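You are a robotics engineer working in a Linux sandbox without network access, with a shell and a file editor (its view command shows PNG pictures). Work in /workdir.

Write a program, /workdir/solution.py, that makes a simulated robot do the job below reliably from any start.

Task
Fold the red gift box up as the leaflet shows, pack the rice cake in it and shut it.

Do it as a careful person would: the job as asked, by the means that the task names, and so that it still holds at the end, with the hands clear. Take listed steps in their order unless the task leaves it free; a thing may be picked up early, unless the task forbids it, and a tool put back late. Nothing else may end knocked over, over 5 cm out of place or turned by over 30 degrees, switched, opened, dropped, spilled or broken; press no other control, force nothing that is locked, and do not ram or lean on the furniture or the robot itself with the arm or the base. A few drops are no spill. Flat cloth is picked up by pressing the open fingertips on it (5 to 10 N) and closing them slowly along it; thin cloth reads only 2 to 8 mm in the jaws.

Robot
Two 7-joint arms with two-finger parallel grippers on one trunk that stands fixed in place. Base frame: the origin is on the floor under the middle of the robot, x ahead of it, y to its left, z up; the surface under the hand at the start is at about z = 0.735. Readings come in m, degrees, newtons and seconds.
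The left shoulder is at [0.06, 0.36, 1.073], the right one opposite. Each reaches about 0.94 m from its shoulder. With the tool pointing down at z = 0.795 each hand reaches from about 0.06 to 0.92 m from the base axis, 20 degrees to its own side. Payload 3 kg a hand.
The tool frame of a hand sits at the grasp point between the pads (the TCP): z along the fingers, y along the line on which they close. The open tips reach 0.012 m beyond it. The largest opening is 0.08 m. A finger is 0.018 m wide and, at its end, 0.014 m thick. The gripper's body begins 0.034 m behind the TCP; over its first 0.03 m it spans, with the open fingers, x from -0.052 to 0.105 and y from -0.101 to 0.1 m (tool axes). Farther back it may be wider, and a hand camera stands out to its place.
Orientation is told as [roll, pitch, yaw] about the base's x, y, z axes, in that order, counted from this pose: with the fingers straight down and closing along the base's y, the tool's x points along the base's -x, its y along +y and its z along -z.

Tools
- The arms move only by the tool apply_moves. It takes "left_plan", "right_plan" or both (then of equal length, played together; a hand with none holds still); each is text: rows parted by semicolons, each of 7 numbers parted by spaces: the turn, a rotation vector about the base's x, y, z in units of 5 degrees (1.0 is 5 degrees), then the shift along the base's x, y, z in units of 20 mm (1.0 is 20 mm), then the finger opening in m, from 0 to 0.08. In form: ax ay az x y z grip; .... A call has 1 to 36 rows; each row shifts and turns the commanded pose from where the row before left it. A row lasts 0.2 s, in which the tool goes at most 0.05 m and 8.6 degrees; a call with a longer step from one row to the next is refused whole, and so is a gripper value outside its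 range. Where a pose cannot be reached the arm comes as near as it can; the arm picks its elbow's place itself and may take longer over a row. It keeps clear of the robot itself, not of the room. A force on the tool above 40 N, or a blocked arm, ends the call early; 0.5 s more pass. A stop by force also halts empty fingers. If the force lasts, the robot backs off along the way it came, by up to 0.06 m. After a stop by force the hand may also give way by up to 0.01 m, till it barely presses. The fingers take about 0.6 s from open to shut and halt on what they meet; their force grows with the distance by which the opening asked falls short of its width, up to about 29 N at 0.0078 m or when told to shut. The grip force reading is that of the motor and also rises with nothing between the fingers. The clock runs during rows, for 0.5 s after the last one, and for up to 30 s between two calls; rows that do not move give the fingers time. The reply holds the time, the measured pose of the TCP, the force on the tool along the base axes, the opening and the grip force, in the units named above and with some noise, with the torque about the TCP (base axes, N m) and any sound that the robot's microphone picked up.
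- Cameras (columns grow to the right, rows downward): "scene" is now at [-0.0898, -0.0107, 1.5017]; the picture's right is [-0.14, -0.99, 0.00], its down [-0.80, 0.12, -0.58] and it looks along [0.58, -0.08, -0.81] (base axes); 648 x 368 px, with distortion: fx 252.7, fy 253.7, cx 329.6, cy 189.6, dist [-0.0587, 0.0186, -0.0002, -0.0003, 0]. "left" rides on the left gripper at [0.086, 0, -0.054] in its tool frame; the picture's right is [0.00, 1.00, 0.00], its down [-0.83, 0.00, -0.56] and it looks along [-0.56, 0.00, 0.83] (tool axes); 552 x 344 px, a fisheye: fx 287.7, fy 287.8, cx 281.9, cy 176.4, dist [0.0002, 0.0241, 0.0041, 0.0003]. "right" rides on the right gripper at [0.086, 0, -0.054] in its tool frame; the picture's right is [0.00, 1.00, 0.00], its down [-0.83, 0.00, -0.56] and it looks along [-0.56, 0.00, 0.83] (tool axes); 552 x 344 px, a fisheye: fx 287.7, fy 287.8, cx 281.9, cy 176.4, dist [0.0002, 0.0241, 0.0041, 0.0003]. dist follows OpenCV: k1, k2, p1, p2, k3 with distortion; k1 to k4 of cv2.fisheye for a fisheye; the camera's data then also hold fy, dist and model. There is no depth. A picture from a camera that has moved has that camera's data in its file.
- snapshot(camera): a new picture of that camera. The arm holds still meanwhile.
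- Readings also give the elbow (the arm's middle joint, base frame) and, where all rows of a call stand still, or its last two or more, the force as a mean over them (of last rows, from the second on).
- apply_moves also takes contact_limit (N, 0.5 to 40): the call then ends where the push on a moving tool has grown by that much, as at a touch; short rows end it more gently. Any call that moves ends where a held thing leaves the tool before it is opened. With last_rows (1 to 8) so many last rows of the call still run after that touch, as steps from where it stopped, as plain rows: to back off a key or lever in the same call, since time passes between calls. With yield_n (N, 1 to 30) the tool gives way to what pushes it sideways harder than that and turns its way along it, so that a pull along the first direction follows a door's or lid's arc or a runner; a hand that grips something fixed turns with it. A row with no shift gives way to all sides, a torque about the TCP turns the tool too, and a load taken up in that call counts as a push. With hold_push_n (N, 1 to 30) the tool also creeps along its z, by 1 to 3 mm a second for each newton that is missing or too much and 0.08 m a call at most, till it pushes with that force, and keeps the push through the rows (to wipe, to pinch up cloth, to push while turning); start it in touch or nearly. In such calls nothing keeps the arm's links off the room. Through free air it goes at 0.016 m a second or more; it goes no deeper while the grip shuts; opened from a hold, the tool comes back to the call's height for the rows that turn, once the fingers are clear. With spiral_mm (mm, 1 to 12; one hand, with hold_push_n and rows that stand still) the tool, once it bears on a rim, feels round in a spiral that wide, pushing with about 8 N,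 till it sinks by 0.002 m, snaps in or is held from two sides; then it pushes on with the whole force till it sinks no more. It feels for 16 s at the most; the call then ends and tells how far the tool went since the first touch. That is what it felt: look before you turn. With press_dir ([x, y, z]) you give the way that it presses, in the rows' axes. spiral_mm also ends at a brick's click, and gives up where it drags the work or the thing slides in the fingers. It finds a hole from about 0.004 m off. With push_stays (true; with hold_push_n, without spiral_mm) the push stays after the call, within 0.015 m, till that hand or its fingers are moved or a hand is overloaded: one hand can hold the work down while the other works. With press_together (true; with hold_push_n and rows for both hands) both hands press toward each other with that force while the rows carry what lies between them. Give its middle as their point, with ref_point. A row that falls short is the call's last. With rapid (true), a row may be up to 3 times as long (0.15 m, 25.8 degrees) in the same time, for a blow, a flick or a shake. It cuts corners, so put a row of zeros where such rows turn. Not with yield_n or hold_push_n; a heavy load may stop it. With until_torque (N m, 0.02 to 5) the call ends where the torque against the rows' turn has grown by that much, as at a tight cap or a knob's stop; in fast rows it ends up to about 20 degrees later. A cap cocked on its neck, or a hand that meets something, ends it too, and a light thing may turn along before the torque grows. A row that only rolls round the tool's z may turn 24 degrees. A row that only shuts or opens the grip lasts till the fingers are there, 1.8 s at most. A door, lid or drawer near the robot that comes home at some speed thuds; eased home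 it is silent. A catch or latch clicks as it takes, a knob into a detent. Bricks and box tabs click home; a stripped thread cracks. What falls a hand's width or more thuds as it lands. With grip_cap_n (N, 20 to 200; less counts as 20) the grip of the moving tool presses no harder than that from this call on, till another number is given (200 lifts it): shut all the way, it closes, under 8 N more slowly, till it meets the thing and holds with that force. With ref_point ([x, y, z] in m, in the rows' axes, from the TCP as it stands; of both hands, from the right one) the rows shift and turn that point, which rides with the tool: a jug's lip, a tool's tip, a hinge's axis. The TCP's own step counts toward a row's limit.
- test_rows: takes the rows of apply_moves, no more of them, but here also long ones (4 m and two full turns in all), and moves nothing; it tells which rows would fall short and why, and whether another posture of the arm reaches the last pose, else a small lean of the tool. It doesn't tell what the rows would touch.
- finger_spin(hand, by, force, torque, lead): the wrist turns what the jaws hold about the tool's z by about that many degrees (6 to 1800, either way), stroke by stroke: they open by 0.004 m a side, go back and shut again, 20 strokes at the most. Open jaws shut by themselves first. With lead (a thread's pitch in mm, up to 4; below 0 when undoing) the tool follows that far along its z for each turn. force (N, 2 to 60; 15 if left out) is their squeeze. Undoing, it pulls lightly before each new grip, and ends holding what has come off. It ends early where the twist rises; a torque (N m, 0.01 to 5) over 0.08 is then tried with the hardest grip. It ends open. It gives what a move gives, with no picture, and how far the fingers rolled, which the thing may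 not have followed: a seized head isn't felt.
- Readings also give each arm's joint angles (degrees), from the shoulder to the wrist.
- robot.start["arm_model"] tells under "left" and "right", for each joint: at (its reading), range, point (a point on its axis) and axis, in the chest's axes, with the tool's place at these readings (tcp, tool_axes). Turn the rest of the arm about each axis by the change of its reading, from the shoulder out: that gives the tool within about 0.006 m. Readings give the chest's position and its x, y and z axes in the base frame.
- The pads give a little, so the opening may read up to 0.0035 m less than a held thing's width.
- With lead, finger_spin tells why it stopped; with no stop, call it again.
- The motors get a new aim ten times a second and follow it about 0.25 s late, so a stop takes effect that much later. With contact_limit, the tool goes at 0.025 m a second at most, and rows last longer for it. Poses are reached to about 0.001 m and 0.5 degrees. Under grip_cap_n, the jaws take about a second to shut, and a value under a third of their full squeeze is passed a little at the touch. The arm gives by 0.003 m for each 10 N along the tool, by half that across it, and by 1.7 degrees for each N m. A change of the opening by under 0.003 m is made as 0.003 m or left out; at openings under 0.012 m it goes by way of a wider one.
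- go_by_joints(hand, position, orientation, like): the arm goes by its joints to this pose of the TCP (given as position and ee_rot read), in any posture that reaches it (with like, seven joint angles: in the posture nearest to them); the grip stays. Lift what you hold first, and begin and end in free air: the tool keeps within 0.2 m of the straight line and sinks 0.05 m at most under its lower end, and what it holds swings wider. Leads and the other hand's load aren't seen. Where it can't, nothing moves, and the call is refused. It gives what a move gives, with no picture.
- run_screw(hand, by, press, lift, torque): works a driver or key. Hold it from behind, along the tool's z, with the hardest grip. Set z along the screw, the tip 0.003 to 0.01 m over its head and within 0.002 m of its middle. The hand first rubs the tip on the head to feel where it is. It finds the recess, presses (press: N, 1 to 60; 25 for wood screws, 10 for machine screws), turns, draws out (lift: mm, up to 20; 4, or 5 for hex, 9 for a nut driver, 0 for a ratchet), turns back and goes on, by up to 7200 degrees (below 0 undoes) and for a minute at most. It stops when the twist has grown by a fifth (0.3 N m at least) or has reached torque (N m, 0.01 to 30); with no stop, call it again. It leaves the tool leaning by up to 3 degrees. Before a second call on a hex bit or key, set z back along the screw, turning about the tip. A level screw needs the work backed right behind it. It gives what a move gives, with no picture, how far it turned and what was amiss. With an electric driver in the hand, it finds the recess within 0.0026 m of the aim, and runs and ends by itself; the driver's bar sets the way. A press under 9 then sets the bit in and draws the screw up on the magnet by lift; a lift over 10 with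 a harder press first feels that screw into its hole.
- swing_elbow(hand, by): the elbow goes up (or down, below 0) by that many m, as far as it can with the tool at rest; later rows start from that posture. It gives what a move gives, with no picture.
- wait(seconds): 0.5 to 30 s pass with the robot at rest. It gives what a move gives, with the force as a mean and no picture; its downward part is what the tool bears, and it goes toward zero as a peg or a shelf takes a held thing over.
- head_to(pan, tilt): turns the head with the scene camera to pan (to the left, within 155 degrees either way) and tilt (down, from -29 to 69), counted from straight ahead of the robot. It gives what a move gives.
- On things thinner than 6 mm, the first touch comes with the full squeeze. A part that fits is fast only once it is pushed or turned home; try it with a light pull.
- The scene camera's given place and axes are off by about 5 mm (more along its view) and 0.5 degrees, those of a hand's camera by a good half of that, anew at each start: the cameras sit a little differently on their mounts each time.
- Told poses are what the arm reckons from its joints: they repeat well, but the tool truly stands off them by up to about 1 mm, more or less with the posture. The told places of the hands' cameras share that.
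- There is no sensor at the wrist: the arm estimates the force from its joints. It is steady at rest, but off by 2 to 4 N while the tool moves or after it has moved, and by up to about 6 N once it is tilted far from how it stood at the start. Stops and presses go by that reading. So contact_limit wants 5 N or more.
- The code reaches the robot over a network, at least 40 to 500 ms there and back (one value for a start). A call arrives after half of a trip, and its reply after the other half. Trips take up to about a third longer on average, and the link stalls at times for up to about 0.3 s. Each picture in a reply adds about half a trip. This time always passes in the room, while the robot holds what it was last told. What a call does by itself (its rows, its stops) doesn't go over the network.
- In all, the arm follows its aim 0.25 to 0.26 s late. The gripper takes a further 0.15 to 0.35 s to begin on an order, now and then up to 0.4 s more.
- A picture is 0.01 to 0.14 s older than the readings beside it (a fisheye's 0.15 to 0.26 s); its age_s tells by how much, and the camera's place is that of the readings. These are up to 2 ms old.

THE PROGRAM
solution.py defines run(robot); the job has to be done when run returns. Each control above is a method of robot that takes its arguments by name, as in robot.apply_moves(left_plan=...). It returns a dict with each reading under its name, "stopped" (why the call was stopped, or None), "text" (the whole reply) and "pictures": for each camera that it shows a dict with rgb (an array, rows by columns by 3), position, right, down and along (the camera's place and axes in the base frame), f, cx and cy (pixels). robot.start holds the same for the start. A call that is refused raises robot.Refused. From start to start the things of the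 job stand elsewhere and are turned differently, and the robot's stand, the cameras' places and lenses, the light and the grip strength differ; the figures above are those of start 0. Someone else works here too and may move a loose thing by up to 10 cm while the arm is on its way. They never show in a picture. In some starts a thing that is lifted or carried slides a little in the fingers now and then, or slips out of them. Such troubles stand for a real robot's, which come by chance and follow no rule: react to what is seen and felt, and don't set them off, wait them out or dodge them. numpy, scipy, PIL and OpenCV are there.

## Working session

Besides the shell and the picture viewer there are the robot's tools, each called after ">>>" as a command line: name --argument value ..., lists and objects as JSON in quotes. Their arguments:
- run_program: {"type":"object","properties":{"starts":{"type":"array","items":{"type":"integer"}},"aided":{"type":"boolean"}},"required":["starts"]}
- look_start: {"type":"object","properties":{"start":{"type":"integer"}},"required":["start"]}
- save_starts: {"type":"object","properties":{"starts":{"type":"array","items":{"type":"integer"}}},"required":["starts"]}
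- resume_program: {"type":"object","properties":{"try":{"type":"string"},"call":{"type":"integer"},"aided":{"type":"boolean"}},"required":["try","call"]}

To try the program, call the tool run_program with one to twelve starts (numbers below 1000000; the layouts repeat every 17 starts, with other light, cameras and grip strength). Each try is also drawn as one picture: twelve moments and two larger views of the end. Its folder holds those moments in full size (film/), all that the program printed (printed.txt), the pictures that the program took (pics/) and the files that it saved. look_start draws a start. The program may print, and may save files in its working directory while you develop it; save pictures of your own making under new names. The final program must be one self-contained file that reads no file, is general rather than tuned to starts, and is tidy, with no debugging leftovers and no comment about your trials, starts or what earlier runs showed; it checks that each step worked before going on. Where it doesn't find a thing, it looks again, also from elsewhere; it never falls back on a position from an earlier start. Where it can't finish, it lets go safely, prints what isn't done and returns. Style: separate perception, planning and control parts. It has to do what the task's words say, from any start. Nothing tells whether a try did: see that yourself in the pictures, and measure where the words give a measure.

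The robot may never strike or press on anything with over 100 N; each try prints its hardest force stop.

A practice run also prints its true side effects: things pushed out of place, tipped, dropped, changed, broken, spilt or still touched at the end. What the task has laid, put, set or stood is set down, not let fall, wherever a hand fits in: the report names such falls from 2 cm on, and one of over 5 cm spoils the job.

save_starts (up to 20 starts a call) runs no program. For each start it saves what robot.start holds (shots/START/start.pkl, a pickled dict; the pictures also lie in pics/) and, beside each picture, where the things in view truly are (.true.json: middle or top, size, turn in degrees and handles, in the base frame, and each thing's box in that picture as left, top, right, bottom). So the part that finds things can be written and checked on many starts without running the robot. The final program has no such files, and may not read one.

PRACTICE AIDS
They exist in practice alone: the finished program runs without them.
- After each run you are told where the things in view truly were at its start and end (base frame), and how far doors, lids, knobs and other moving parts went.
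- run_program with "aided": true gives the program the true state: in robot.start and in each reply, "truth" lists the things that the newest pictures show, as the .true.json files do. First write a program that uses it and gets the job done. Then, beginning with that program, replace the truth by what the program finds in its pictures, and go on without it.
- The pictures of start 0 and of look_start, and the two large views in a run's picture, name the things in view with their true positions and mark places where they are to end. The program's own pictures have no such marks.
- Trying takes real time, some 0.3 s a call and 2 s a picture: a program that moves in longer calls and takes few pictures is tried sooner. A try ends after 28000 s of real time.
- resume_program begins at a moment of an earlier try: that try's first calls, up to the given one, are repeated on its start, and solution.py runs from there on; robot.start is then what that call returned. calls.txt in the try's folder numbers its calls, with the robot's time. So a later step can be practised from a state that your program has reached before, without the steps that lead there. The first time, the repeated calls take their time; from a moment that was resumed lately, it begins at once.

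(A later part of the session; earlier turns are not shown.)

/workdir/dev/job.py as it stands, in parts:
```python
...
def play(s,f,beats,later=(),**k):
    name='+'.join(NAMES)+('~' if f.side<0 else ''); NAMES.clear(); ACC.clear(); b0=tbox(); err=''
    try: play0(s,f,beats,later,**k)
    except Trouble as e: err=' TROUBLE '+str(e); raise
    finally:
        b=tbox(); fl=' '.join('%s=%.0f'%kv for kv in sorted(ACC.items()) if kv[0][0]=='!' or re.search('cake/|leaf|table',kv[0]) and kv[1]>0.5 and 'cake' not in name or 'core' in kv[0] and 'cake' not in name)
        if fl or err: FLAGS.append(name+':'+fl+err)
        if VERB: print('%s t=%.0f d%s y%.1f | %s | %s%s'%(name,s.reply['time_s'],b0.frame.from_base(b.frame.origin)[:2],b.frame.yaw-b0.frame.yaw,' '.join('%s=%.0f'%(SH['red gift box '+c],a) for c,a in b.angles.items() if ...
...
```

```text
hold_side_flap t=40 d[-0. -0.] y-0.0 |  | HSl=1 Ltip+/li=9 Ltip-/li=9 Rtip+/floor=13 Rtip-/ro=12
fold_back_wall t=49 d[-14.  -0.] y-3.5 | B=62 Lid=3 | Ltip+/li=10 Ltip-/li=9 Rtip+/T=10 Rtip+/floor=6 Rtip-/ro=6
      look: off [-8. -0.] -4 
take_front_wall t=52 d[-0.  0.] y0.0 |  | F/Ltip+=32 F/Ltip-=32
carry t=54 d[74. -1.] y7.2 |  | F/Ltip+=33 F/Ltip-=32
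      look: off [ 0. -0.] -0 
fold_ear t=60 d[0. 1.] y0.3 | rbe=68 | F/Ltip+=33 F/Ltip-=33
      look: off [0. 1.] 0 
fold_ear t=68 d[-0. -0.] y-0.3 | rfe=72 | F/Ltip+=33 F/Ltip-=32 HSr=1
      look: off [-0. -0.] -0 
raise_side t=75 d[-0.  0.] y-0.1 | ro=44 rt=7 | F/Ltip+=32 F/Ltip-=33
      look: off [-0.  0.] -0 rt=7(0)
take_lid~ t=81 d[-0.  0.] y-0.0 | B=66 | F/Ltip+=32 F/Ltip-=32 HSr=1 Lid/Rtip+=26 Lid/Rtip-=26
let_go_front t=84 d[-0.  0.] y-0.0 |  | F/Ltip+=32 F/Ltip-=32 Lid/Rtip+=27 Lid/Rtip-=26
      look: off [-0.  0.] -0 
fold_ear~ t=92 d[-1. -1.] y0.3 | lfe=69 | HSl=1 Lid/Rtip+=30 Lid/Rtip-=30 Rtip+/rw=8
      look: off [-1. -1.] 0 
fold_ear~ t=99 d[ 0. -0.] y-0.0 | lbe=72 | Lbody/lw=7 Lid/Rtip+=31 Lid/Rtip-=31 Ltip+/lbe=7 Rtip+/rw=7 Rtip-/rw=6
      look: off [ 0. -0.] -0 
set_gap~ t=100 d[0. 0.] y0.0 |  | Lid/Rtip+=26 Lid/Rtip-=27
      look: off [0. 0.] 0 
retake_lid~ t=102 d[-0.  0.] y-0.0 |  | Lid/Rtip+=26 Lid/Rtip-=26
raise_side~ t=110 d[-0. -0.] y0.1 | lo=44 lt=7 | HSl=1 Lid/Rtip+=28 Lid/Rtip-=30 Rtip+/rw=8
      look: off [-0. -0.] 0 lt=7(-0)
swing_lid~ t=112 d[-7.  0.] y-0.1 | B=77 Lid=10 rbe=71 ro=41 | Lid/Rtip+=30 Lid/Rtip-=30
      look: off [-2.  0.] -0 Lid=10(4)
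bar_side~ t=122 d[14.  0.] y-2.1 | F=83 B=85 Lid=4 lfe=90 lbe=90 lo=91 lt=86 li=4 rfe=75 rbe=77 ro=36 | F/Lshank+=9 F/Ltip+=7 Lbody/li=8 Lbody/lt=9 Lid/Rtip+=34 Lid/Rtip-=31 Rtip-/rw=6
let_go_lid~ t=124 d[ 1. -0.] y0.2 | B=80 rfe=77 rbe=73 ro=39 | Lbody/li=8 Lbody/lt=9 Lid/Rtip+=34 Lid/Rtip-=24 Rtip-/rw=6
park t=128 d[ 1. -0.] y0.2 | B=78 rbe=72 ro=41 | Lbody/li=10 Lbody/lt=13
      look: off [ 1. -1.] -2 B=78(85) rfe=77(71) ro=41(18)
roll_side t=137 d[2. 0.] y0.4 | lo=88 rfe=89 rbe=88 ro=88 rt=88 ri=54 | HSr=1 Lbody/li=11 Lbody/lt=13
seat_side t=139 d[ 0. -0.] y-0.1 | rt=80 ri=84 | Lbody/li=10 Lbody/lt=12 Rtip-/ro=6
squeeze_side t=140 d[0. 0.] y-0.1 | F=84 ro=90 rt=90 ri=91 | Lbody/li=10 Lbody/lt=11 Rtip+/ri=13 Rtip-/ro=9
press_side+squeeze_side+squeeze_side t=142 d[0. 0.] y-0.0 |  | Lbody/li=10 Lbody/lt=13 Rtip+/ri=35 Rtip-/ro=36
leave_side t=146 d[ 0. -0.] y-0.0 | B=84 lt=91 | Lbody/li=10 Lbody/lt=13 Rtip+/ri=35 Rtip-/ro=34
      look: off [2. 0.] 0 lt=91(86) rt=90(82) ri=90(98)
take_lid~ t=152 d[ 0. -1.] y0.2 | lo=82 lt=95 | Lbody/li=8 Lbody/lt=9 Lid/Rtip+=26 Lid/Rtip-=27 Rtip+/rw=6
lift_bar~ t=154 d[-0.  0.] y-0.1 | lfe=80 lbe=78 lo=39 lt=46 | Lbody/li=9 Lbody/lt=12 Lid/Rtip+=29 Lid/Rtip-=31 Rtip+/rw=8
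set_gap~ t=156 d[ 0. -0.] y0.0 |  | Lid/Rtip+=26 Lid/Rtip-=27
      look: off [ 0. -1.] 0 lbe=79(88) lo=40(47) lt=46(54)
retake_lid~ t=157 d[ 0. -0.] y0.0 |  | Lid/Rtip+=26 Lid/Rtip-=27
roll_side~ t=165 d[-0. -0.] y0.3 | lfe=89 lbe=89 lo=88 lt=97 li=44 | Lid/Rtip+=28 Lid/Rtip-=28 Rtip+/rw=7
seat_side~ t=166 d[0. 3.] y-0.6 | lt=95 li=67 | Lid/Rtip+=29 Lid/Rtip-=30 Rtip+/rw=6 Rtip-/rw=7
squeeze_side~ t=168 d[-0. -3.] y0.3 | lt=90 li=90 | Lid/Rtip+=28 Lid/Rtip-=28 Ltip+/lo=8 Ltip-/li=7 Rtip+/rw=6 Rtip-/rw=6
press_side+squeeze_side+squeeze_side~ t=170 d[ 0. -0.] y0.0 |  | Lid/Rtip+=26 Lid/Rtip-=27 Ltip+/lo=33 Ltip-/li=33 Rtip+/rw=6
let_go_lid~ t=171 d[-0. -1.] y-0.1 |  | Lid/Rtip+=26 Lid/Rtip-=26 Ltip+/lo=33 Ltip-/li=32 Rtip+/rw=6
leave_side~ t=175 d[-0.  0.] y-0.1 |  | Ltip+/lo=32 Ltip-/li=32
      look: off [-0. -1.] -0 lt=90(82) li=90(98)
clamp_side t=182 d[0. 2.] y-0.0 |  | Rtip+/ri=32 Rtip-/ro=32
fold_wing~ t=189 d[-0.  0.] y0.1 | lw=72 | Ltip+/lw=7 Rtip+/ri=33 Rtip-/ro=37
      look: off [-0.  2.] 0 
push_lid_back~ t=200 d[-0. -0.] y-0.0 | Lid=-47 | Rtip+/ri=35 Rtip-/ro=33
      look: off [-0. -0.] -0 Lid=-47(-53)
leave_side t=204 d[-0. -0.] y0.1 |  | Rtip+/ri=32 Rtip-/ro=32
      look: off [-0. -0.] 0 
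over_cake t=208 d[ 0. -0.] y0.0 |  | 
over_cake t=209 d[ 0. -0.] y0.0 |  | 
over_cake t=210 d[ 0. -0.] y0.0 |  | 
astride_cake t=213 d[ 0. -0.] y0.0 |  | 
lift_cake t=215 d[ 0. -0.] y0.0 |  | Ltip+/core=10 Ltip-/core=10
bring_cake+lay_cake t=220 d[ 0. -0.] y0.0 |  | Ltip+/core=11 Ltip-/core=11
lay_cake t=223 d[-0. -0.] y0.0 |  | Ltip+/core=10 Ltip-/core=11
      look: off [-0. -0.] 0 
park~ t=225 d[ 0. -0.] y0.0 |  | 
take_lid~ t=234 d[-0.  0.] y-0.0 |  | HSr=1 Lid/Rtip+=26 Lid/Rtip-=26
set_lid~ t=237 d[ 0. -0.] y0.0 | Lid=-3 | Lid/Rtip+=30 Lid/Rtip-=30 Rtip+/rw=6 Rtip-/rw=6
      look: off [0. 0.] 0 
fold_tuck t=243 d[-3. -1.] y0.4 | T=65 | Lid/Rtip+=30 Lid/Rtip-=35 Ltip-/T=9 Rtip+/rw=8 Rtip-/rw=6
      look: off [-3. -1.] 0 
take_side_wall t=250 d[ 0. -0.] y0.1 |  | HSl=1 Lid/Rtip+=28 Lid/Rtip-=28 Ltip+/lo=34 Ltip-/li=35 Rtip+/rw=7
let_go_lid~ t=251 d[ 0. -0.] y0.1 | Lid=1 | Lid/Rtip+=27 Lid/Rtip-=28 Ltip+/lo=33 Ltip-/li=35
      look: off [ 0. -0.] 0 
fold_wing t=264 d[0. 0.] y0.1 | rw=72 | HSr=1 Ltip+/lo=36 Ltip-/li=35 Rtip-/rw=8
      look: off [0. 0.] 0 
park t=266 d[-0. -0.] y-0.0 |  | Ltip+/lo=33 Ltip-/li=31
leave_side~ t=270 d[-0. -0.] y-0.0 |  | Ltip+/lo=33 Ltip-/li=31
      look: off [-0. -0.] -0 
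take_wings+wings_in+crease_lid t=283 d[1. 0.] y-0.0 | B=89 Lid=48 lw=87 rw=87 | HSl=1 Lid/Ltip-=9 Lid/Rtip+=9
      look: off [5. 0.] -0 Lid=48(35)
hold_wall_top~ t=288 d[0. 0.] y0.1 | Lid=45 | Rtip+/rt=8 Rtip-/rt=8
take_ridge+lower_lid+tuck_in+press_lid~ t=302 d[-1.  2.] y0.5 | B=85 Lid=90 T=87 | Lid/Ltip+=35 Lid/Ltip-=9 Ltip-/T=17 Rtip+/rt=11 Rtip-/rt=8
park t=304 d[0. 0.] y-0.0 |  | 
park~ t=306 d[ 0. -0.] y-0.0 |  | 
      look: off [-6.  3.] 1 
The box is folded, packed and shut.
== 8 t=306 [ 462. -195.] F=86 B=87 Lid=88 T=89 ['park~:cake/floor=1 core/floor=2', 'take_lid~:cake/floor=1 core/floor=2', 'set_lid~:cake/floor=1 core/floor=3', 'fold_tuck:cake/floor=1 core/floor=5', 'take_side_wall:cake/floor=1 core/floor=2', 'let_go_lid~:cake/floor=1 core/floor=2', 'fold_wing:cake/floor=2 core/floor=3', 'park:cake/floor=1 core/floor=2', 'leave_side~:cake/floor=1 core/floor=2', 'take_wings+wings_in+crease_lid:cake/floor=1 core/floor=4', 'hold_wall_top~:cake/floor=1 core/floor=3', 'take_ridge+lower_lid+tuck_in+press_lid~:cake/floor=1 core/floor=3', 'park:cake/floor=1 core/floor=4', 'park~:cake/floor=1 core/floor=2']
real	0m39.782s
user	0m39.732s
sys	0m0.044s
```

```bash
cd /workdir; export OMP_NUM_THREADS=1 OPENBLAS_NUM_THREADS=1; sed -i "s#or re.search('cake/|leaf|table',kv\[0\]) and kv\[1\]>0.5 and 'cake' not in name or 'core' in kv\[0\] and 'cake' not in name)#or re.search('cake|leaf|table|core',kv[0]) and kv[1]>0.5 and 'floor' not in kv[0] and not('cake' in name and 'tip' in kv[0] and kv[1]<14))#" dev/job.py; (NOISE=1 python3 dev/job.py 7 0 10 1 2 3 4 5 > /tmp/o1.txt 2>&1 &  NOISE=1 python3 dev/job.py 6 9 11 12 13 14 15 16 > /tmp/o2.txt 2>&1; wait); cut -c1-600 /tmp/o1.txt /tmp/o2.txt | grep -v "^The box"
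```

```text
== 7 t=334 [551. -38.] F=86 B=87 Lid=88 T=89 ['park:!reachr=1']
Trying to pack the rice cake: it has not worked yet.
Trying to pack the rice cake: it has not worked yet.
Trying to pack the rice cake: it has not worked yet.
Stopped: could not pack the rice cake. Not done: packing the rice cake, lid wings and tuck flap, shutting the lid.
== 0 t=288 [-1017.  -583.] F=87 B=87 Lid=-46 T=0 ['bring_cake+lay_cake:cake/lw=1 core/lw=1', 'bring_cake+lay_cake:core/lw=1', 'over_cake:!Ll7/Rbody=4', 'over_cake:!Ll7/Rbody=-1', 'astride_cake:!Ll7/Rbody=-1', 'lift_cake:!Ll7/Rbody=-1', 'bring_cake+lay_cake:!Lbody/Rbody=-14 !Lbody/Rshank+=-10 !Ll7/Rbody=-12 !arms=-8 !reachl=37 core/lw=1', 'lay_cake:!arms=-11 !reachl=45', ':!arms=-11 !reachl=37', 'draw_back:!arms=-11 !reachl=38', 'draw_back:!arms=-3 !reachl=43']
Trying to pack the rice cake: it has not worked yet.
Trying to pack the rice cake: it has not worked yet.
Trying to pack the rice cake: it has not worked yet.
Stopped: could not pack the rice cake. Not done: packing the rice cake, lid wings and tuck flap, shutting the lid.
== 10 t=293 [ 236. -699.] F=87 B=87 Lid=-47 T=-0 ['bring_cake+lay_cake:core/lw=1', 'bring_cake+lay_cake:!Ll7/Rbody=-7 cake/lw=1 core/lw=1', 'lay_cake:!Ll7/Rbody=-10', 'over_cake:!Lblack/Rbody=-20', 'over_cake:!Ll7/Rbody=-5', 'over_cake:!Ll7/Rbody=-8', 'astride_cake:!Ll7/Rbody=-8', 'lift_cake:!Ll7/Rbody=-8 Ltip+/core=25 Ltip-/core=25', 'bring_cake+lay_cake:!Lbody/Rbody=-21 !Lbody/Rcam=-5 !Lbody/Rshank+=-33 !Ll7/Rbody=-40 !arms=-26 !reachl=92 Ltip+/core=25 Ltip-/core=25 cake/lw=1', 'lay_cake:!Lbody/Rcam=7 !arms=5 !reachl=98 Ltip+/core=24 Ltip-/core=25', ':!Lbody/Rcam=7 !arms=3 !reachl=92', 'draw
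== 1 t=300 [ 457. -162.] F=86 B=87 Lid=88 T=89 ['set_lid~:B/cake=1', 'fold_wing:B/cake=1', 'take_wings+wings_in+crease_lid:B/cake=1', 'take_ridge+lower_lid+tuck_in+press_lid~:B/cake=1']
Trying to fold the front wall: stopped in row 5: force on the tool passed its limit (left hand).
Trying to fold the front wall: stopped in row 8: force on the tool passed its limit (left hand).
Trying to fold the front wall: stopped in row 8: force on the tool passed its limit (left hand).
Stopped: could not fold the front wall. Not done: front and back wall, ears and outer walls, inner walls, opening the lid, packing the rice cake, lid wings and tuck flap, shutting the lid.
== 2 t=58 [387. -34.] F=48 B=20 Lid=-0 T=-0 ['ease_back_crease+fold_front_wall: TROUBLE stopped in row 5: force on the tool passed its limit (left hand)', 'ease_back_crease+fold_front_wall: TROUBLE stopped in row 8: force on the tool passed its limit (left hand)', 'ease_back_crease+fold_front_wall:T/leaf=1 TROUBLE stopped in row 8: force on the tool passed its limit (left hand)']
Trying to pack the rice cake: it has not worked yet.
Trying to pack the rice cake: it has not worked yet.
Trying to pack the rice cake: it has not worked yet.
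Stopped: could not pack the rice cake. Not done: packing the rice cake, lid wings and tuck flap, shutting the lid.
== 3 t=270 [-3874.  -634.] F=87 B=87 Lid=-47 T=-0 ['bring_cake+lay_cake:core/lw=1', 'bring_cake+lay_cake:core/lw=1', 'over_cake:!Ll7/Rbody=1', 'over_cake:!Ll7/Rbody=-2', 'astride_cake:!Ll7/Rbody=-2', 'lift_cake:!Ll7/Rbody=-2', 'bring_cake+lay_cake:!Ll7/Rbody=-2 !arms=-118 !q7l=1 !reachl=430', 'lay_cake:!q7l=1 !reachl=435', ':!q7l=1 !reachl=434', 'draw_back:!q7l=1 !reachl=435', 'draw_back:!q7l=1 !reachl=438']
== 4 t=310 [ 455. -241.] F=86 B=87 Lid=87 T=90 ['roll_side~:Lbody/core=32']
Trying to pack the rice cake: it has not worked yet.
Trying to pack the rice cake: stopped in row 4: force on the tool passed its limit (left hand).
Trying to pack the rice cake: stopped in row 5: force on the tool passed its limit (left hand).
Stopped: could not pack the rice cake. Not done: packing the rice cake, lid wings and tuck flap, shutting the lid.
== 5 t=257 [ 302. -307.] F=87 B=87 Lid=-46 T=2 ['bring_cake+lay_cake:Lid/core=3 cake/lw=5 core/lw=2', 'lay_cake:B/table=3 Lid/core=1 T/cake=4 T/core=1 core/lw=2', 'over_cake:B/table=1 T/cake=1', 'over_cake:B/table=1 T/cake=1', 'over_cake:B/table=1 T/cake=1', 'astride_cake:B/table=1 T/cake=1', 'lift_cake:B/table=1 Ltip+/core=25 Ltip-/core=25 T/cake=2', 'bring_cake+lay_cake:B/table=3 F/cake=2 F/core=1 Ltip+/core=25 Ltip-/core=25', 'lay_cake:F/cake=8 F/core=3 Ltip+/core=24 Ltip-/core=25 TROUBLE stopped in row 4: force on the tool passed its limit (left hand)', 'draw_back:Ltip+/core=24 Ltip-/core=
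== 6 t=305 [ 460. -198.] F=86 B=87 Lid=87 T=90 ['lay_cake:B/cake=1', 'take_lid~:B/cake=1', 'set_lid~:B/cake=2', 'fold_wing:B/cake=2', 'take_wings+wings_in+crease_lid:B/cake=2', 'take_ridge+lower_lid+tuck_in+press_lid~:B/cake=1']
Trying to pack the rice cake: it has not worked yet.
Trying to pack the rice cake: it has not worked yet.
Trying to pack the rice cake: it has not worked yet.
Stopped: could not pack the rice cake. Not done: packing the rice cake, lid wings and tuck flap, shutting the lid.
== 9 t=263 [ 292. -702.] F=87 B=87 Lid=-47 T=-0 ['bring_cake+lay_cake:core/lw=1', 'bring_cake+lay_cake:!Ll7/Rbody=-8 cake/lw=1', 'lay_cake:!Ll7/Rbody=-13', 'over_cake:!Lblack/Rbody=-22', 'over_cake:!Ll7/Rbody=8', 'over_cake:!Ll7/Rbody=1', 'astride_cake:!Ll7/Rbody=1', 'lift_cake:!Ll7/Rbody=1', 'bring_cake+lay_cake:!Lblack/Rshank+=-3 !Lbody/Rbody=-13 !Lbody/Rcam=-28 !Ll7/Rbody=-60 !arms=-21 !reachl=109 cake/lw=1', 'lay_cake:!Lbody/Rcam=-26 !arms=-0 !reachl=115', ':!Lbody/Rcam=-26 !arms=-4 !reachl=109', 'draw_back:!Lbody/Rcam=-26 !arms=-3 !reachl=111', 'draw_back:!Lbody/Rcam=-20 !arms=10 !reachl=
Trying to pack the rice cake: it has not worked yet.
Trying to pack the rice cake: it has not worked yet.
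Trying to fold the tuck flap: stopped in row 5: force on the tool passed its limit (left hand).
Trying to fold the tuck flap: stopped in row 5: force on the tool passed its limit (left hand).
Trying to shut the lid: it has not worked yet.
Trying to shut the lid: it has not worked yet.
Trying to shut the lid: it has not worked yet.
Stopped: could not shut the lid. Not done: shutting the lid.
== 11 t=400 [ 406. -472.] F=87 B=89 Lid=48 T=52 ['bring_cake+lay_cake:core/lw=1', 'bring_cake+lay_cake:!Ll7/Rbody=11 cake/lw=1', 'lay_cake:!Ll7/Rbody=5 Lblack/core=29 Ltip+/core=15 Ltip-/core=16 cake/lo=3 cake/lt=13 cake/lw=2 core/lt=4 core/lw=2', 'over_cake:!Lblack/Rbody=-3 cake/lt=1', 'over_cake:cake/lt=1', 'over_cake:!Lblack/Rshank+=11 cake/lt=1', 'astride_cake:cake/lt=1', 'lift_cake:cake/lt=1 core/lw=1', 'bring_cake+lay_cake:!Lblack/Rshank+=6 !Lbody/Rcam=-11 !Ll7/Rbody=-61 !arms=-21 !reachl=55', 'lay_cake:!Lbody/Rcam=-17 !arms=-17 !reachl=65 B/cake=1 Ltip+/core=17 Ltip-/core=14', 'park~:!L
== 12 t=303 [ 462. -203.] F=86 B=87 Lid=89 T=89 []
== 13 t=304 [ 462. -185.] F=86 B=87 Lid=86 T=91 ['take_wings+wings_in+crease_lid:B/cake=1']
Trying to fold the front wall: it has not worked yet.
== 14 t=324 [ 436. -157.] F=86 B=87 Lid=88 T=89 []
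== 15 t=303 [ 444. -242.] F=86 B=87 Lid=87 T=90 ['bring_cake+lay_cake:cake/lw=1 core/lw=1', 'lay_cake:cake/li=3 core/li=1', 'take_wings+wings_in+crease_lid:core/lw=38']
Trying to pack the rice cake: it has not worked yet.
Trying to pack the rice cake: it has not worked yet.
Trying to pack the rice cake: it has not worked yet.
Stopped: could not pack the rice cake. Not done: packing the rice cake, lid wings and tuck flap, shutting the lid.
== 16 t=259 [-613. -672.] F=87 B=87 Lid=-46 T=-0 ['lift_cake:Ltip+/core=15 Ltip-/core=15', 'bring_cake+lay_cake:Ltip+/core=14 core/lw=1', 'lay_cake:cake/lw=1', 'lift_cake:Ltip+/core=25 Ltip-/core=25', 'bring_cake+lay_cake:!Ll7/Rbody=-3 Ltip+/core=25 Ltip-/core=25 cake/lw=1 core/lw=1', 'lay_cake:!Ll7/Rbody=-10 Ltip+/core=24 Ltip-/core=25', 'over_cake:!Lblack/Rbody=-15', 'over_cake:!Ll7/Rbody=7', 'astride_cake:!Ll7/Rbody=7', 'lift_cake:!Ll7/Rbody=7', 'bring_cake+lay_cake:!Lblack/Rshank+=6 !Lbody/Rbody=-23 !Lbody/Rcam=-30 !Ll7/Rbody=-60 !arms=-26 !reachl=95 cake/lw=1', 'lay_cake:!Lbody/Rcam=-33 !
```

```bash
cd /workdir; export OMP_NUM_THREADS=1 OPENBLAS_NUM_THREADS=1; (NOISE=1 timeout 14 python3 -u dev/job.py -v 2 | head -16 | cut -c1-260) ; (NOISE=1 timeout 14 python3 -u dev/job.py -v 14 | head -12 | cut -c1-260); grep -h "slide_forward.4\|ease_back\|fold_front_wall\|fold_back_wall" runs/035_*/out.txt | cut -c1-120 | sort -k2,2
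```

```text
survey t=9 d[0. 0.] y0.0 |  | 
survey t=12 d[0. 0.] y0.0 |  | 
slide_forward t=19 d[-41.  -0.] y-1.0 |  | HSl=1 Ltip-/board=7 Rtip+/board=7
      look: off [ 2. -0.] -1 
ease_back_crease+fold_front_wall t=35 d[46. -8.] y-17.4 | F=47 B=19 | B/Rtip+=11 F/Ltip-=41 Rtip+/floor=16 Rtip-/rbe=8 Rtip-/ro=15 TROUBLE stopped in row 5: force on the tool passed its limit (left hand)
Trying to fold the front wall: stopped in row 5: force on the tool passed its limit (left hand).
draw_back t=36 d[3. 0.] y-0.0 |  | 
      look: off [ 52. -11.] -18 F=48(-0) B=20(0)
ease_back_crease+fold_front_wall t=43 d[ 3. -0.] y-0.5 | F=52 B=15 | B/Rtip+=12 Ltip-/board=39 Rtip-/rbe=7 TROUBLE stopped in row 8: force on the tool passed its limit (left hand)
Trying to fold the front wall: stopped in row 8: force on the tool passed its limit (left hand).
draw_back t=44 d[2. 0.] y0.0 | F=49 B=20 | 
      look: off [ 4. -0.] -0 
ease_back_crease+fold_front_wall t=51 d[ 3. -0.] y-0.6 | F=52 B=15 | B/Rtip+=12 Ltip-/board=39 Rtip-/rbe=7 TROUBLE stopped in row 8: force on the tool passed its limit (left hand)
Trying to fold the front wall: stopped in row 8: force on the tool passed its limit (left hand).
draw_back t=53 d[ 2. -0.] y0.0 | F=49 B=20 | 
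      look: off [3. 1.] -0 
survey t=9 d[0. 0.] y0.0 |  | 
survey t=12 d[0. 0.] y0.0 |  | 
slide_forward t=19 d[-41.  -0.] y-1.0 |  | HSl=1 Ltip-/board=7 Rtip+/board=7
      look: off [ 2. -0.] -1 
ease_back_crease+fold_front_wall t=36 d[4. 1.] y-0.8 | F=4 B=19 | B/Rtip+=11 F/Ltip-=9 HSr=1 Rtip+/floor=14 Rtip-/rbe=9 Rtip-/ro=14
      look: off [1. 1.] -1 F=4(62) B=19(11)
Trying to fold the front wall: it has not worked yet.
ease_back_crease+fold_front_wall t=52 d[3. 0.] y-0.6 | F=66 | B/Rtip+=13 F/Ltip-=7 Rtip+/floor=13 Rtip-/rbe=8 Rtip-/ro=13
      look: off [-2. -0.] -1 F=66(62) B=19(11)
hold_side_flap t=56 d[-0. -0.] y-0.0 |  | HSl=1 Ltip+/li=8 Ltip-/li=9 Rtip+/floor=13 Rtip-/ro=12
fold_back_wall t=65 d[-13.   0.] y-3.1 | B=62 Lid=4 | Ltip+/li=10 Ltip-/li=9 Rtip+/T=9 Rtip+/floor=6 Rtip-/ro=6
      look: off [-8. -1.] -3 Lid=4(-0)
16 ease_back_crease.7 t=32 d[3. 1.] y0 t0 | B=11 | l[ 0. -0. -1.] g24 r[-5. -5. 31.] g76 
17 ease_back_crease.7 t=30 d[2. 1.] y-1 t0 | B=11 | l[ 1. -1.  2.] g24 r[-8. -4. 26.] g76 
17 ease_back_crease.7 t=32 d[3. 2.] y0 t0 | B=11 | l[-2. -1. -2.] g24 r[-9.  1. 30.] g76 
17 ease_back_crease.7 t=35 d[3. 1.] y-1 t0 | B=11 | l[1. 1. 5.] g24 r[-7. -5. 32.] g76 
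17 ease_back_crease.7 t=38 d[3. 1.] y0 t0 | B=11 | l[ 0. -2.  1.] g24 r[-9. -3. 32.] g76 
18 ease_back_crease.7 t=35 d[3. 1.] y-1 t0 | B=11 | l[-0.  3. -1.] g24 r[-5. -5. 30.] g76 
24 fold_back_wall.5 t=48 d[-9.  0.] y-2 t0 | F=62 B=61 | l[-6.  1. 16.] g46 r[-1. -2. -1.] g76 
24 fold_back_wall.5 t=53 d[-10.   1.] y-3 t0 | F=62 B=62 | l[-4.  3. 16.] g45 r[ 3. -1.  1.] g76 
24 fold_back_wall.5 t=53 d[-6. -1.] y-2 t0 | F=63 B=62 | l[-4.  2. 21.] g46 r[ 2.  2. -0.] g76 
24 fold_back_wall.5 t=59 d[-9.  0.] y-1 t0 | F=64 B=57 Lid=10 | l[-7.  1. 18.] g45 r[-3.  1. -2.] g76 HOP
25 fold_back_wall.5 t=56 d[-8. -1.] y-2 t0 | F=64 B=61 | l[-4.  4. 19.] g46 r[-1. -1.  0.] g76 
26 fold_back_wall.5 t=53 d[-6. -1.] y-1 t0 | F=63 B=62 | l[-4.  4. 14.] g46 r[ 0.  1. -1.] g76 HOP
17 fold_front_wall.3 t=37 d[5. 2.] y-1 t0 | F=64 B=11 | l[-0.  0. -0.] g24 r[ 0. -2. 29.] g76 
18 fold_front_wall.3 t=35 d[5. 2.] y-2 t0 | F=62 B=11 | l[ 1. -1.  0.] g24 r[-4. -4. 26.] g76 
18 fold_front_wall.3 t=37 d[6. 2.] y-1 t0 | F=63 B=11 | l[ 1.  1. -3.] g24 r[-4. -1. 27.] g76 
18 fold_front_wall.3 t=41 d[6. 1.] y-1 t0 | F=64 B=11 | l[-2.  1.  2.] g24 r[-4. -4. 30.] g76 
18 fold_front_wall.3 t=43 d[5. 1.] y-1 t0 | F=64 B=11 | l[ 2. -1. -1.] g24 r[-6. -2. 30.] g76 
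19 fold_front_wall.3 t=41 d[5. 2.] y-1 t0 | F=63 B=11 | l[-1.  2.  0.] g24 r[-2. -4. 28.] g76 
12 slide_forward.4 t=20 d[-43.   0.] y0 t0 |  | l[-0. -0.  0.] g3 r[ 1. -1.  2.] g4 
13 slide_forward.4 t=19 d[-42.   0.] y0 t0 |  | l[ 0. -1.  0.] g4 r[0. 1. 1.] g4 
13 slide_forward.4 t=21 d[-44.  -2.] y0 t0 |  | l[-0.  0. -2.] g5 r[ 2.  2. -0.] g4 
13 slide_forward.4 t=22 d[-43.  -1.] y0 t0 |  | l[1. 1. 1.] g4 r[ 1. -0.  0.] g4 
13 slide_forward.4 t=26 d[-43.  -1.] y0 t0 |  | l[ 1. -1. -1.] g5 r[ 0.  1. -2.] g4 
14 slide_forward.4 t=24 d[-44.   0.] y0 t0 |  | l[-1.  1. -1.] g4 r[-1.  1.  1.] g4 Traceback (most recent call last):
  File "d_job.py", line 424, in run
  File "d_job.py", line 164, in fold_long_walls
  File "d_job.py", line 77, in attempt
GiveUp: could not fold the front wall

During handling of the above exception, another exception occurred:

Traceback (most recent call last):
  File "/workdir/dev/job.py", line 51, in <module>
    run(make(int(s),seed=int(s)+int(os.environ.get('SEED',0)))); b=tbox()
    ~~~^^^^^^^^^^^^^^^^^^^^^^^^^^^^^^^^^^^^^^^^^^^^^^^^^^^^^^^^
  File "d_job.py", line 426, in run
BrokenPipeError: [Errno 32] Broken pipe
Traceback (most recent call last):
  File "/workdir/dev/job.py", line 51, in <module>
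    run(make(int(s),seed=int(s)+int(os.environ.get('SEED',0)))); b=tbox()
    ~~~^^^^^^^^^^^^^^^^^^^^^^^^^^^^^^^^^^^^^^^^^^^^^^^^^^^^^^^^
  File "d_job.py", line 424, in run
  File "d_job.py", line 166, in fold_long_walls
  File "d_job.py", line 69, in attempt
  File "d_job.py", line 194, in carry_box
  File "d_job.py", line 97, in hold_front_wall
  File "d_job.py", line 94, in hold
  File "d_job.py", line 69, in attempt
  File "d_job.py", line 88, in take
  File "d_job.py", line 44, in play
    r=am(**k)
  File "/workdir/dev/job.py", line 37, in play
    if VERB: print('%s t=%.0f d%s y%.1f | %s | %s%s'%(name,s.reply['time_s'],b0.frame.from_base(b.frame.origin)[:2],b.frame.yaw-b0.frame.yaw,' '.join('%s=%.0f'%(SH['red gift box '+c],a) for c,a in b.angles.items() if abs(a-b0.angles[c])>1.5),' '.join('%s=%.0f'%kv for kv in sorted(ACC.items()) if kv[0][0] in '!H' or kv[1]>6 and re.search('[LR](tip|sha|bod|bla|cam|sta|l7)|cake',kv[0])),err))
             ~~~~~^^^^^^^^^^^^^^^^^^^^^^^^^^^^^^^^^^^^^^^^^^^^^^^^^^^^^^^^^^^^^^^^^^^^^^^^^^^^^^^^^^^^^^^^^^^^^^^^^^^^^^^^^^^^^^^^^^^^^^^^^^^^^^^^^^^^^^^^^^^^^^^^^^^^^^^^^^^^^^^^^^^^^^^^^^^^^^^^^^^^^^^^^^^^^^^^^^^^^^^^^^^^^^^^^^^^^^^^^^^^^^^^^^^^^^^^^^^^^^^^^^^^^^^^^^^^^^^^^^^^^^^^^^^^^^^^^^^^^^^^^^^^^^^^^^^^^^^^^^^^^^^^^^^^^^^^^^^^^^^^^^^^^^^^^^^^^^^^^^^^^^^^^^^^^^^^^^^^^^^^^^^^^^^^^^^^^^
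BrokenPipeError: [Errno 32] Broken pipe
```

```bash
cd /workdir && wc -l src/*.py && cat src/a_control.py
```

```text
  352 src/a_control.py
  401 src/b_perception.py
  492 src/c_plan.py
  430 src/d_job.py
 1675 total
"""Fold the gift box as its leaflet shows, pack the rice cake and shut the lid.

Lengths are in mm and angles in degrees unless they go to the robot. Work is planned in the box
frame: origin on the board under the middle of the box floor, u toward the lid, v to the left, z up.
"""
import contextlib
import re
from collections import namedtuple

import cv2
import numpy as np
from scipy import ndimage
from scipy.spatial.transform import Rotation

HANDS = ("left", "right")
FINGERS_DOWN = np.diag([-1.0, 1.0, -1.0])
TIP = 12.2  # how far the fingertips reach beyond the TCP

Pose = namedtuple("Pose", "point axes gap")


class Trouble(Exception):
    """A step did not go as planned."""


def turn(axis, angle):
    return Rotation.from_euler(axis, angle, degrees=True).as_matrix()


def cos_sin(angle):
    return np.cos(np.radians(angle)), np.sin(np.radians(angle))


def steps(start, end, size=12):
    return np.linspace(start, end, int(np.ceil(abs(end - start) / size)) + 1)


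def angle_between(axes, other):
    return np.degrees(np.arccos(np.clip((np.trace(axes @ other.T) - 1) / 2, -1, 1)))


class Frame:
    """A level frame on the board. Mirrored, it swaps left and right, hands included."""

    def __init__(self, origin, yaw, side=1):
        self.origin, self.yaw, self.side = np.array(origin, float), yaw, side
        self.flip = np.diag([1.0, side, 1.0])
        self.axes = turn("z", yaw) @ self.flip

    def mirrored(self, side=-1):
        return Frame(self.origin, self.yaw, self.side * side)

    def moved(self, u=0.0, v=0.0, z=0.0, yaw=0.0):
        return Frame(self.to_base((u, v, z)), self.yaw + self.side * yaw, self.side)

    def to_base(self, points):
        return np.asarray(points, float) @ self.axes.T + self.origin

    def from_base(self, points):
        return (np.asarray(points, float) - self.origin) @ self.axes

    def hand(self, name):
        return name if self.side > 0 else HANDS[name == "left"]

    def pose_to_base(self, pose):
        return Pose(self.to_base(pose.point), self.axes @ pose.axes @ self.flip, pose.gap)

    def pose_from_base(self, pose):
        return Pose(self.from_base(pose.point), self.axes.T @ pose.axes @ self.flip, pose.gap)


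# ---------------------------------------------------------------------------------------------
# Control
# ---------------------------------------------------------------------------------------------

FAST, BRISK, FOLD, SLOW = 45, 22, 10, 4  # mm a row
ROW_TURN, CALL_ROWS = 8.3, 36

Beat = namedtuple("Beat", "step rows ways free")


def beat(step=FAST, rows=1, **ways):
    """One stretch that both hands play together; each way is a pose or a list of poses."""
    return Beat(step, rows, {hand: [way] if isinstance(way, Pose) else list(way) for hand, way in ways.items()}, False)


def fly(**ways):
    """A first beat through free air, on which an arm may take up another posture."""
    return beat(**ways)._replace(free=True)


def tilt_and_twist(axes):
    rotation = Rotation.from_matrix(axes @ FINGERS_DOWN)
    _, _, z, w = rotation.as_quat()
    twist = (2 * np.arctan2(z, w) + np.pi) % (2 * np.pi) - np.pi
    return np.append((rotation * Rotation.from_euler("z", -twist)).as_rotvec()[:2], twist)


def blend(start, end, share):
    """A pose between two others; the hand never twists the far way round, where the wrist's range ends."""
    x, y, twist = (1 - share) * tilt_and_twist(start.axes) + share * tilt_and_twist(end.axes)
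    axes = (Rotation.from_rotvec([x, y, 0]) * Rotation.from_euler("z", twist)).as_matrix() @ FINGERS_DOWN
    return Pose(start.point + share * (end.point - start.point), axes, end.gap)


def refined(way):
    return [way[0]] + [blend(a, b, share) for a, b in zip(way, way[1:])
                       for share in np.linspace(0, 1, 2 + int(angle_between(a.axes, b.axes) / 20))[1:]]


def rows_along(way, step):
    """How many rows it takes to reach each pose of a way from its first."""
    legs = [max(np.linalg.norm(b.point - a.point) / step, angle_between(a.axes, b.axes) / ROW_TURN, 1e-6)
            for a, b in zip(way, way[1:])]
    return np.concatenate([[0], np.cumsum(legs)])


def sample(way, marks, count):
    poses = []
    for mark in np.linspace(0, marks[-1], count + 1)[1:]:
        leg = min(np.searchsorted(marks, mark - 1e-9), len(way) - 1)
        poses.append(blend(way[leg - 1], way[leg], (mark - marks[leg - 1]) / (marks[leg] - marks[leg - 1])))
    return poses


def row_text(start, end):
    swing = Rotation.from_matrix(end.axes @ start.axes.T).as_rotvec(degrees=True)
    numbers = [*swing / 5, *(end.point - start.point) / 20, end.gap / 1000]
    return " ".join(f"{number:.5f}" for number in numbers)


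class Arm:
    """Kinematics of one arm, for many postures at once."""

    def __init__(self, start, hand):
        model, chest = start["arm_model"][hand], np.array(start["chest position"])
        to_base = np.array(start["chest axes"]).T
        self.home, self.limits = np.radians(model["at"]), np.radians(model["range"]).T
        self.points = (np.array(model["point"]) @ to_base.T + chest) * 1000
        self.axes = np.array(model["axis"]) @ to_base.T
        self.axes /= np.linalg.norm(self.axes, axis=1, keepdims=True)
        self.tcp = (to_base @ model["tcp"] + chest) * 1000
        self.tool = to_base @ np.array(model["tool_axes"]).T
        self.outward = 1 if hand == "left" else -1

    def forward(self, joints):
        """The joints' points and axes, the TCP and the tool's axes."""
        swing, shift = np.eye(3) + np.zeros((len(joints), 3, 3)), np.zeros((len(joints), 3))
        points, axes = [], []
        for point, axis, angle in zip(self.points, self.axes, (joints - self.home).T):
            points.append(swing @ point + shift)
            axes.append(swing @ axis)
            swing = swing @ Rotation.from_rotvec(angle[:, None] * axis).as_matrix()
            shift = points[-1] - swing @ point
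        return np.stack(points, 1), np.stack(axes, 1), swing @ self.tcp + shift, swing @ self.tool

    def reach(self, pose, joints, rounds, plane=None):
        """Least-motion steps toward the pose, as the controller takes them; a plane's normal also places the elbow."""
        for _ in range(rounds):
            points, axes, tcp, tool = self.forward(joints)
            error = np.hstack([(pose.point - tcp) / 300, Rotation.from_matrix(pose.axes @ tool.transpose(0, 2, 1)).as_rotvec()])
            rates = np.dstack([np.cross(axes, tcp[:, None] - points) / 300, axes])
            if plane is not None:
                lift = np.einsum("njk,nk->nj", np.cross(axes, points[:, 3:4] - points), plane) * (np.arange(7) < 3)
                error = np.column_stack([error, np.einsum("nk,nk->n", points[:, 0] - points[:, 3], plane) / 300])
                rates = np.dstack([rates, lift / 300])
            gram = rates.transpose(0, 2, 1) @ rates + 1e-4 * np.eye(error.shape[1])
            step = (rates @ np.linalg.solve(gram, error[..., None]))[..., 0]
            joints = joints + step / np.maximum(1, np.abs(step).max(1, keepdims=True) / 0.3)
        return joints, np.linalg.norm(error, axis=1)

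    def swivel_axes(self, wrist):
        """The outward and upward directions across the line from the shoulder to the wrist."""
        along = wrist - self.points[0]
        level = np.cross([0, 0, 1], along)
        up = np.cross(along, level)
        return self.outward * level / np.linalg.norm(level, axis=-1, keepdims=True), up / np.linalg.norm(up, axis=-1, keepdims=True)

    def swivel(self, joints):
        """How far the elbow is swung outward from upright."""
        points = self.forward(joints)[0]
        out, up = (((points[:, 3] - points[:, 0]) * axis).sum(1) for axis in self.swivel_axes(points[:, 4]))
        return np.degrees(np.arctan2(out, up))

    def swung(self, pose, joints, swivel):
        """The postures with the tool still at the pose and the elbow swung to the given angles, which must be near."""
        out, up = self.swivel_axes(self.forward(joints)[0][:, 4])
        c, s = cos_sin(np.reshape(swivel, (-1, 1)))
        return self.reach(pose, joints, 4, c * out - s * up)[0]

    def swings(self, pose, joints):
        """For each posture, itself and those to which the elbow can be swung without meeting a limit or flipping the wrist."""
        found = [joints]
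        for step in (-10, 10):
            now = joints
            for _ in range(7):
                swivel = self.swivel(now) + step
                then = self.swung(pose, now, swivel)
                free = (self.room(then) > np.minimum(0.5, self.room(now))) & (np.abs(then - now).max(1) < 0.5)
                now = np.where((free & (np.abs(swivel - 55) < np.maximum(40, np.abs(swivel - step - 55))))[:, None], then, now)
                found.append(now)
        return np.stack(found, 1)

    def elbow_out(self, pose):
        """A posture for the pose from which the elbow can be swung without passing over the shoulder."""
        heading = -self.outward * np.degrees(np.arctan2(*(pose.point - self.points[0])[1::-1]))
        joints = self.reach(pose, np.radians([[heading - 60, 45, 80, 130, -45, 65, 0]]), 30)[0]
        for swivel in steps(self.swivel(joints)[0], 20):
            joints = self.swung(pose, joints, swivel)
        joints[:, 6] = (joints[:, 6] - self.limits[0, 6]) % (2 * np.pi) + self.limits[0, 6]
        return joints

    def room(self, joints):
        """The least distance of a joint from its limit, or of the wrist from lying straight, in tens of degrees."""
        low, high = self.limits
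        return np.degrees(np.minimum(np.minimum(joints - low, high - joints).min(1), joints[:, 5])) / 10

    def follow(self, joints, poses):
        """Where each posture ends after the poses, and its ease on the way: from 1 on, it has room and keeps the elbow out."""
        ease = np.full(len(joints), np.inf)
        for pose in poses:
            before, (joints, error) = joints, self.reach(pose, joints, 3)
            ease = np.min([ease, self.room(joints), 3 - error / 0.004, 3.2 - np.degrees(np.abs(joints - before)).max(1) / 10,
                           self.swivel(joints) / 12], axis=0)
        return joints, ease


class Arms:
    """Plays planned beats on the robot and keeps track of where both hands were sent."""

    def __init__(self, robot):
        self.robot, self.reply = robot, robot.start
        self.arm = {hand: Arm(robot.start, hand) for hand in HANDS}
        self.aim = {hand: self.measured(hand) for hand in HANDS}
        self.heard = ""

    def call(self, control, **arguments):
        try:
            self.reply = {**self.reply, **getattr(self.robot, control)(**arguments)}
        except self.robot.Refused as refusal:
            raise Trouble(str(refusal)) from refusal
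        self.heard += self.reply["text"].partition("heard:")[2]
        return self.reply

    def measured(self, hand):
        axes = Rotation.from_euler("xyz", self.reply[hand + "_ee_rot"], degrees=True).as_matrix() @ FINGERS_DOWN
        return Pose(np.array(self.reply[hand + "_position"]) * 1000, axes, float(np.clip(self.gap(hand), 0, 80)))

    def gap(self, hand):
        return self.reply[hand + "_finger_gap"] * 1000

    def grip(self, hand):
        return self.reply[hand + "_grip_force"]

    def pinches(self, hand):
        """Whether the jaws, told to shut, have card between them."""
        return self.aim[hand].gap == 0 and 1.5 < self.gap(hand) < 13

    def force(self, hand):
        return np.array(self.reply[hand + "_force"])

    def joints(self, hand):
        return np.radians([self.reply[hand + "_joint angles"]])

    def aimed(self, frame):
        return {hand: frame.pose_from_base(self.aim[frame.hand(hand)]) for hand in HANDS}

    def settle(self, hand):
        """Takes the hand's pose as its aim, which is what the controller does at a stop and at a release."""
        self.aim[hand] = self.measured(hand)._replace(gap=self.aim[hand].gap)

    def tracks(self, frame, beats):
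        """The pose of each hand after every row, beginning with the one it starts from."""
        tracks = {hand: [self.aim[hand]] for hand in HANDS}
        for step, least, ways, _ in beats:
            ways = {frame.hand(hand): refined([tracks[frame.hand(hand)][-1]] + [frame.pose_to_base(pose) for pose in way])
                    for hand, way in ways.items()}
            marks = {hand: rows_along(way, step) for hand, way in ways.items()}
            count = max([least] + [int(np.ceil(mark[-1] - 0.01)) for mark in marks.values()])
            for hand, track in tracks.items():
                track += sample(ways[hand], marks[hand], count) if hand in ways else [track[-1]] * count
        return tracks

    def play(self, frame, beats, later=(), **options):
        """Later beats are not played, but the elbows are placed to suit them too."""
        free = beats[0].free
        flight = len(self.tracks(frame, beats[:1])["left"]) if free and len(beats) + len(later) > 1 else 0
        hands = {frame.hand(hand) for each in (*beats, *later) for hand in each.ways}
        tracks = self.tracks(frame, [*beats, *later])
        whole = all([self.place_elbow(hand, tracks[hand], 1 if free else 0.3, flight) for hand in sorted(hands)])
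        for hand in map(frame.hand, beats[0].ways if free else ()):
            if np.linalg.norm(self.force(hand)) < 7:
                self.settle(hand)
        self.send(self.tracks(frame, beats if whole else beats[:1]), options)
        if not whole:
            tracks = self.tracks(frame, [*beats[1:], *later])
            for hand in sorted(hands):
                self.place_elbow(hand, tracks[hand], 1, 0)
            self.send(self.tracks(frame, beats[1:]), options)

    def place_elbow(self, hand, track, enough, flight):
        """Swings the elbow, with the tool at rest, to where the arm follows the track best.

        Tells whether that will do, or another swing is due after the first poses of the track, the flight.
        """
        arm, joints = self.arm[hand], self.joints(hand)
        if track[-1] is track[0] or arm.swivel(joints)[0] < 4 or arm.follow(joints, track[1:])[1][0] >= enough:
            return True
        postures = arm.swings(track[0], joints)[0]
        ease, whole = arm.follow(postures, track)[1], True
        if flight and ease.max() < 1:
            landed, first = arm.follow(postures, track[:flight])
            second = arm.follow(arm.swings(track[flight - 1], landed).reshape(-1, 7), track[flight - 1:])[1]
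            in_two = np.minimum(first, second.reshape(len(postures), -1).max(1))
            if in_two.max() > ease.max() + 0.2:
                ease, whole = in_two, False
        rise = arm.forward(postures)[0][:, 3, 2] - arm.forward(joints)[0][0, 3, 2]
        best = np.argmax(np.minimum(ease, 1.8) + 0.2 * (np.abs(rise) < 1) - arm.swivel(postures) / 400)
        if abs(rise[best]) >= 1:
            self.call("swing_elbow", hand=hand, by=float(rise[best]) / 1000)
            self.settle(hand)
        return whole

    def send(self, tracks, options):
        """Card that gives way in the jaws is reported as a thing lost, and a hand that presses may be stopped by a jolt:
        the rows go on after the first kind of stop, and once after the second.
        """
        jolts = 0
        while len(tracks["left"]) > 1:
            parts = {hand: track[:CALL_ROWS + 1] for hand, track in tracks.items()}
            moving = [hand for hand, part in parts.items() if part[-1] is not part[0]] or HANDS
            self.call("apply_moves", **options, **{hand + "_plan": ";".join(map(row_text, parts[hand], parts[hand][1:])) for hand in moving})
            stop = self.reply["stopped"] or ""
            self.aim = {hand: part[-1] for hand, part in parts.items()}
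            if not stop and "out of reach" not in self.reply["text"]:
                tracks = {hand: track[CALL_ROWS:] for hand, track in tracks.items()}
                continue
            rows = min([len(parts["left"]) - 1] + [int(row) for row in re.findall(r"row (\d+)", stop)])
            self.aim = {hand: self.measured(hand)._replace(gap=parts[hand][rows].gap) for hand in HANDS}
            jolts += "held thing left" not in stop
            if not stop or jolts > 1 or "contact_limit" in options:
                raise Trouble(stop or "a hand fell short")
            reached = rows - np.argmin([sum(np.linalg.norm(parts[hand][row].point - self.aim[hand].point) for hand in moving).round()
                                        for row in range(rows, 0, -1)])
            tracks = {hand: [self.aim[hand]] + [blend(self.aim[hand], track[reached], share) for share in (1 / 3, 2 / 3)] + track[reached:]
                      for hand, track in tracks.items()}

    def spread_elbows(self):
        for hand, pose in self.aim.items():
            angles = Rotation.from_matrix(pose.axes @ FINGERS_DOWN).as_euler("xyz", degrees=True)
            self.call("go_by_joints", hand=hand, position=list(pose.point / 1000), orientation=list(angles),
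                      like=list(np.degrees(self.arm[hand].elbow_out(pose)[0])))
```

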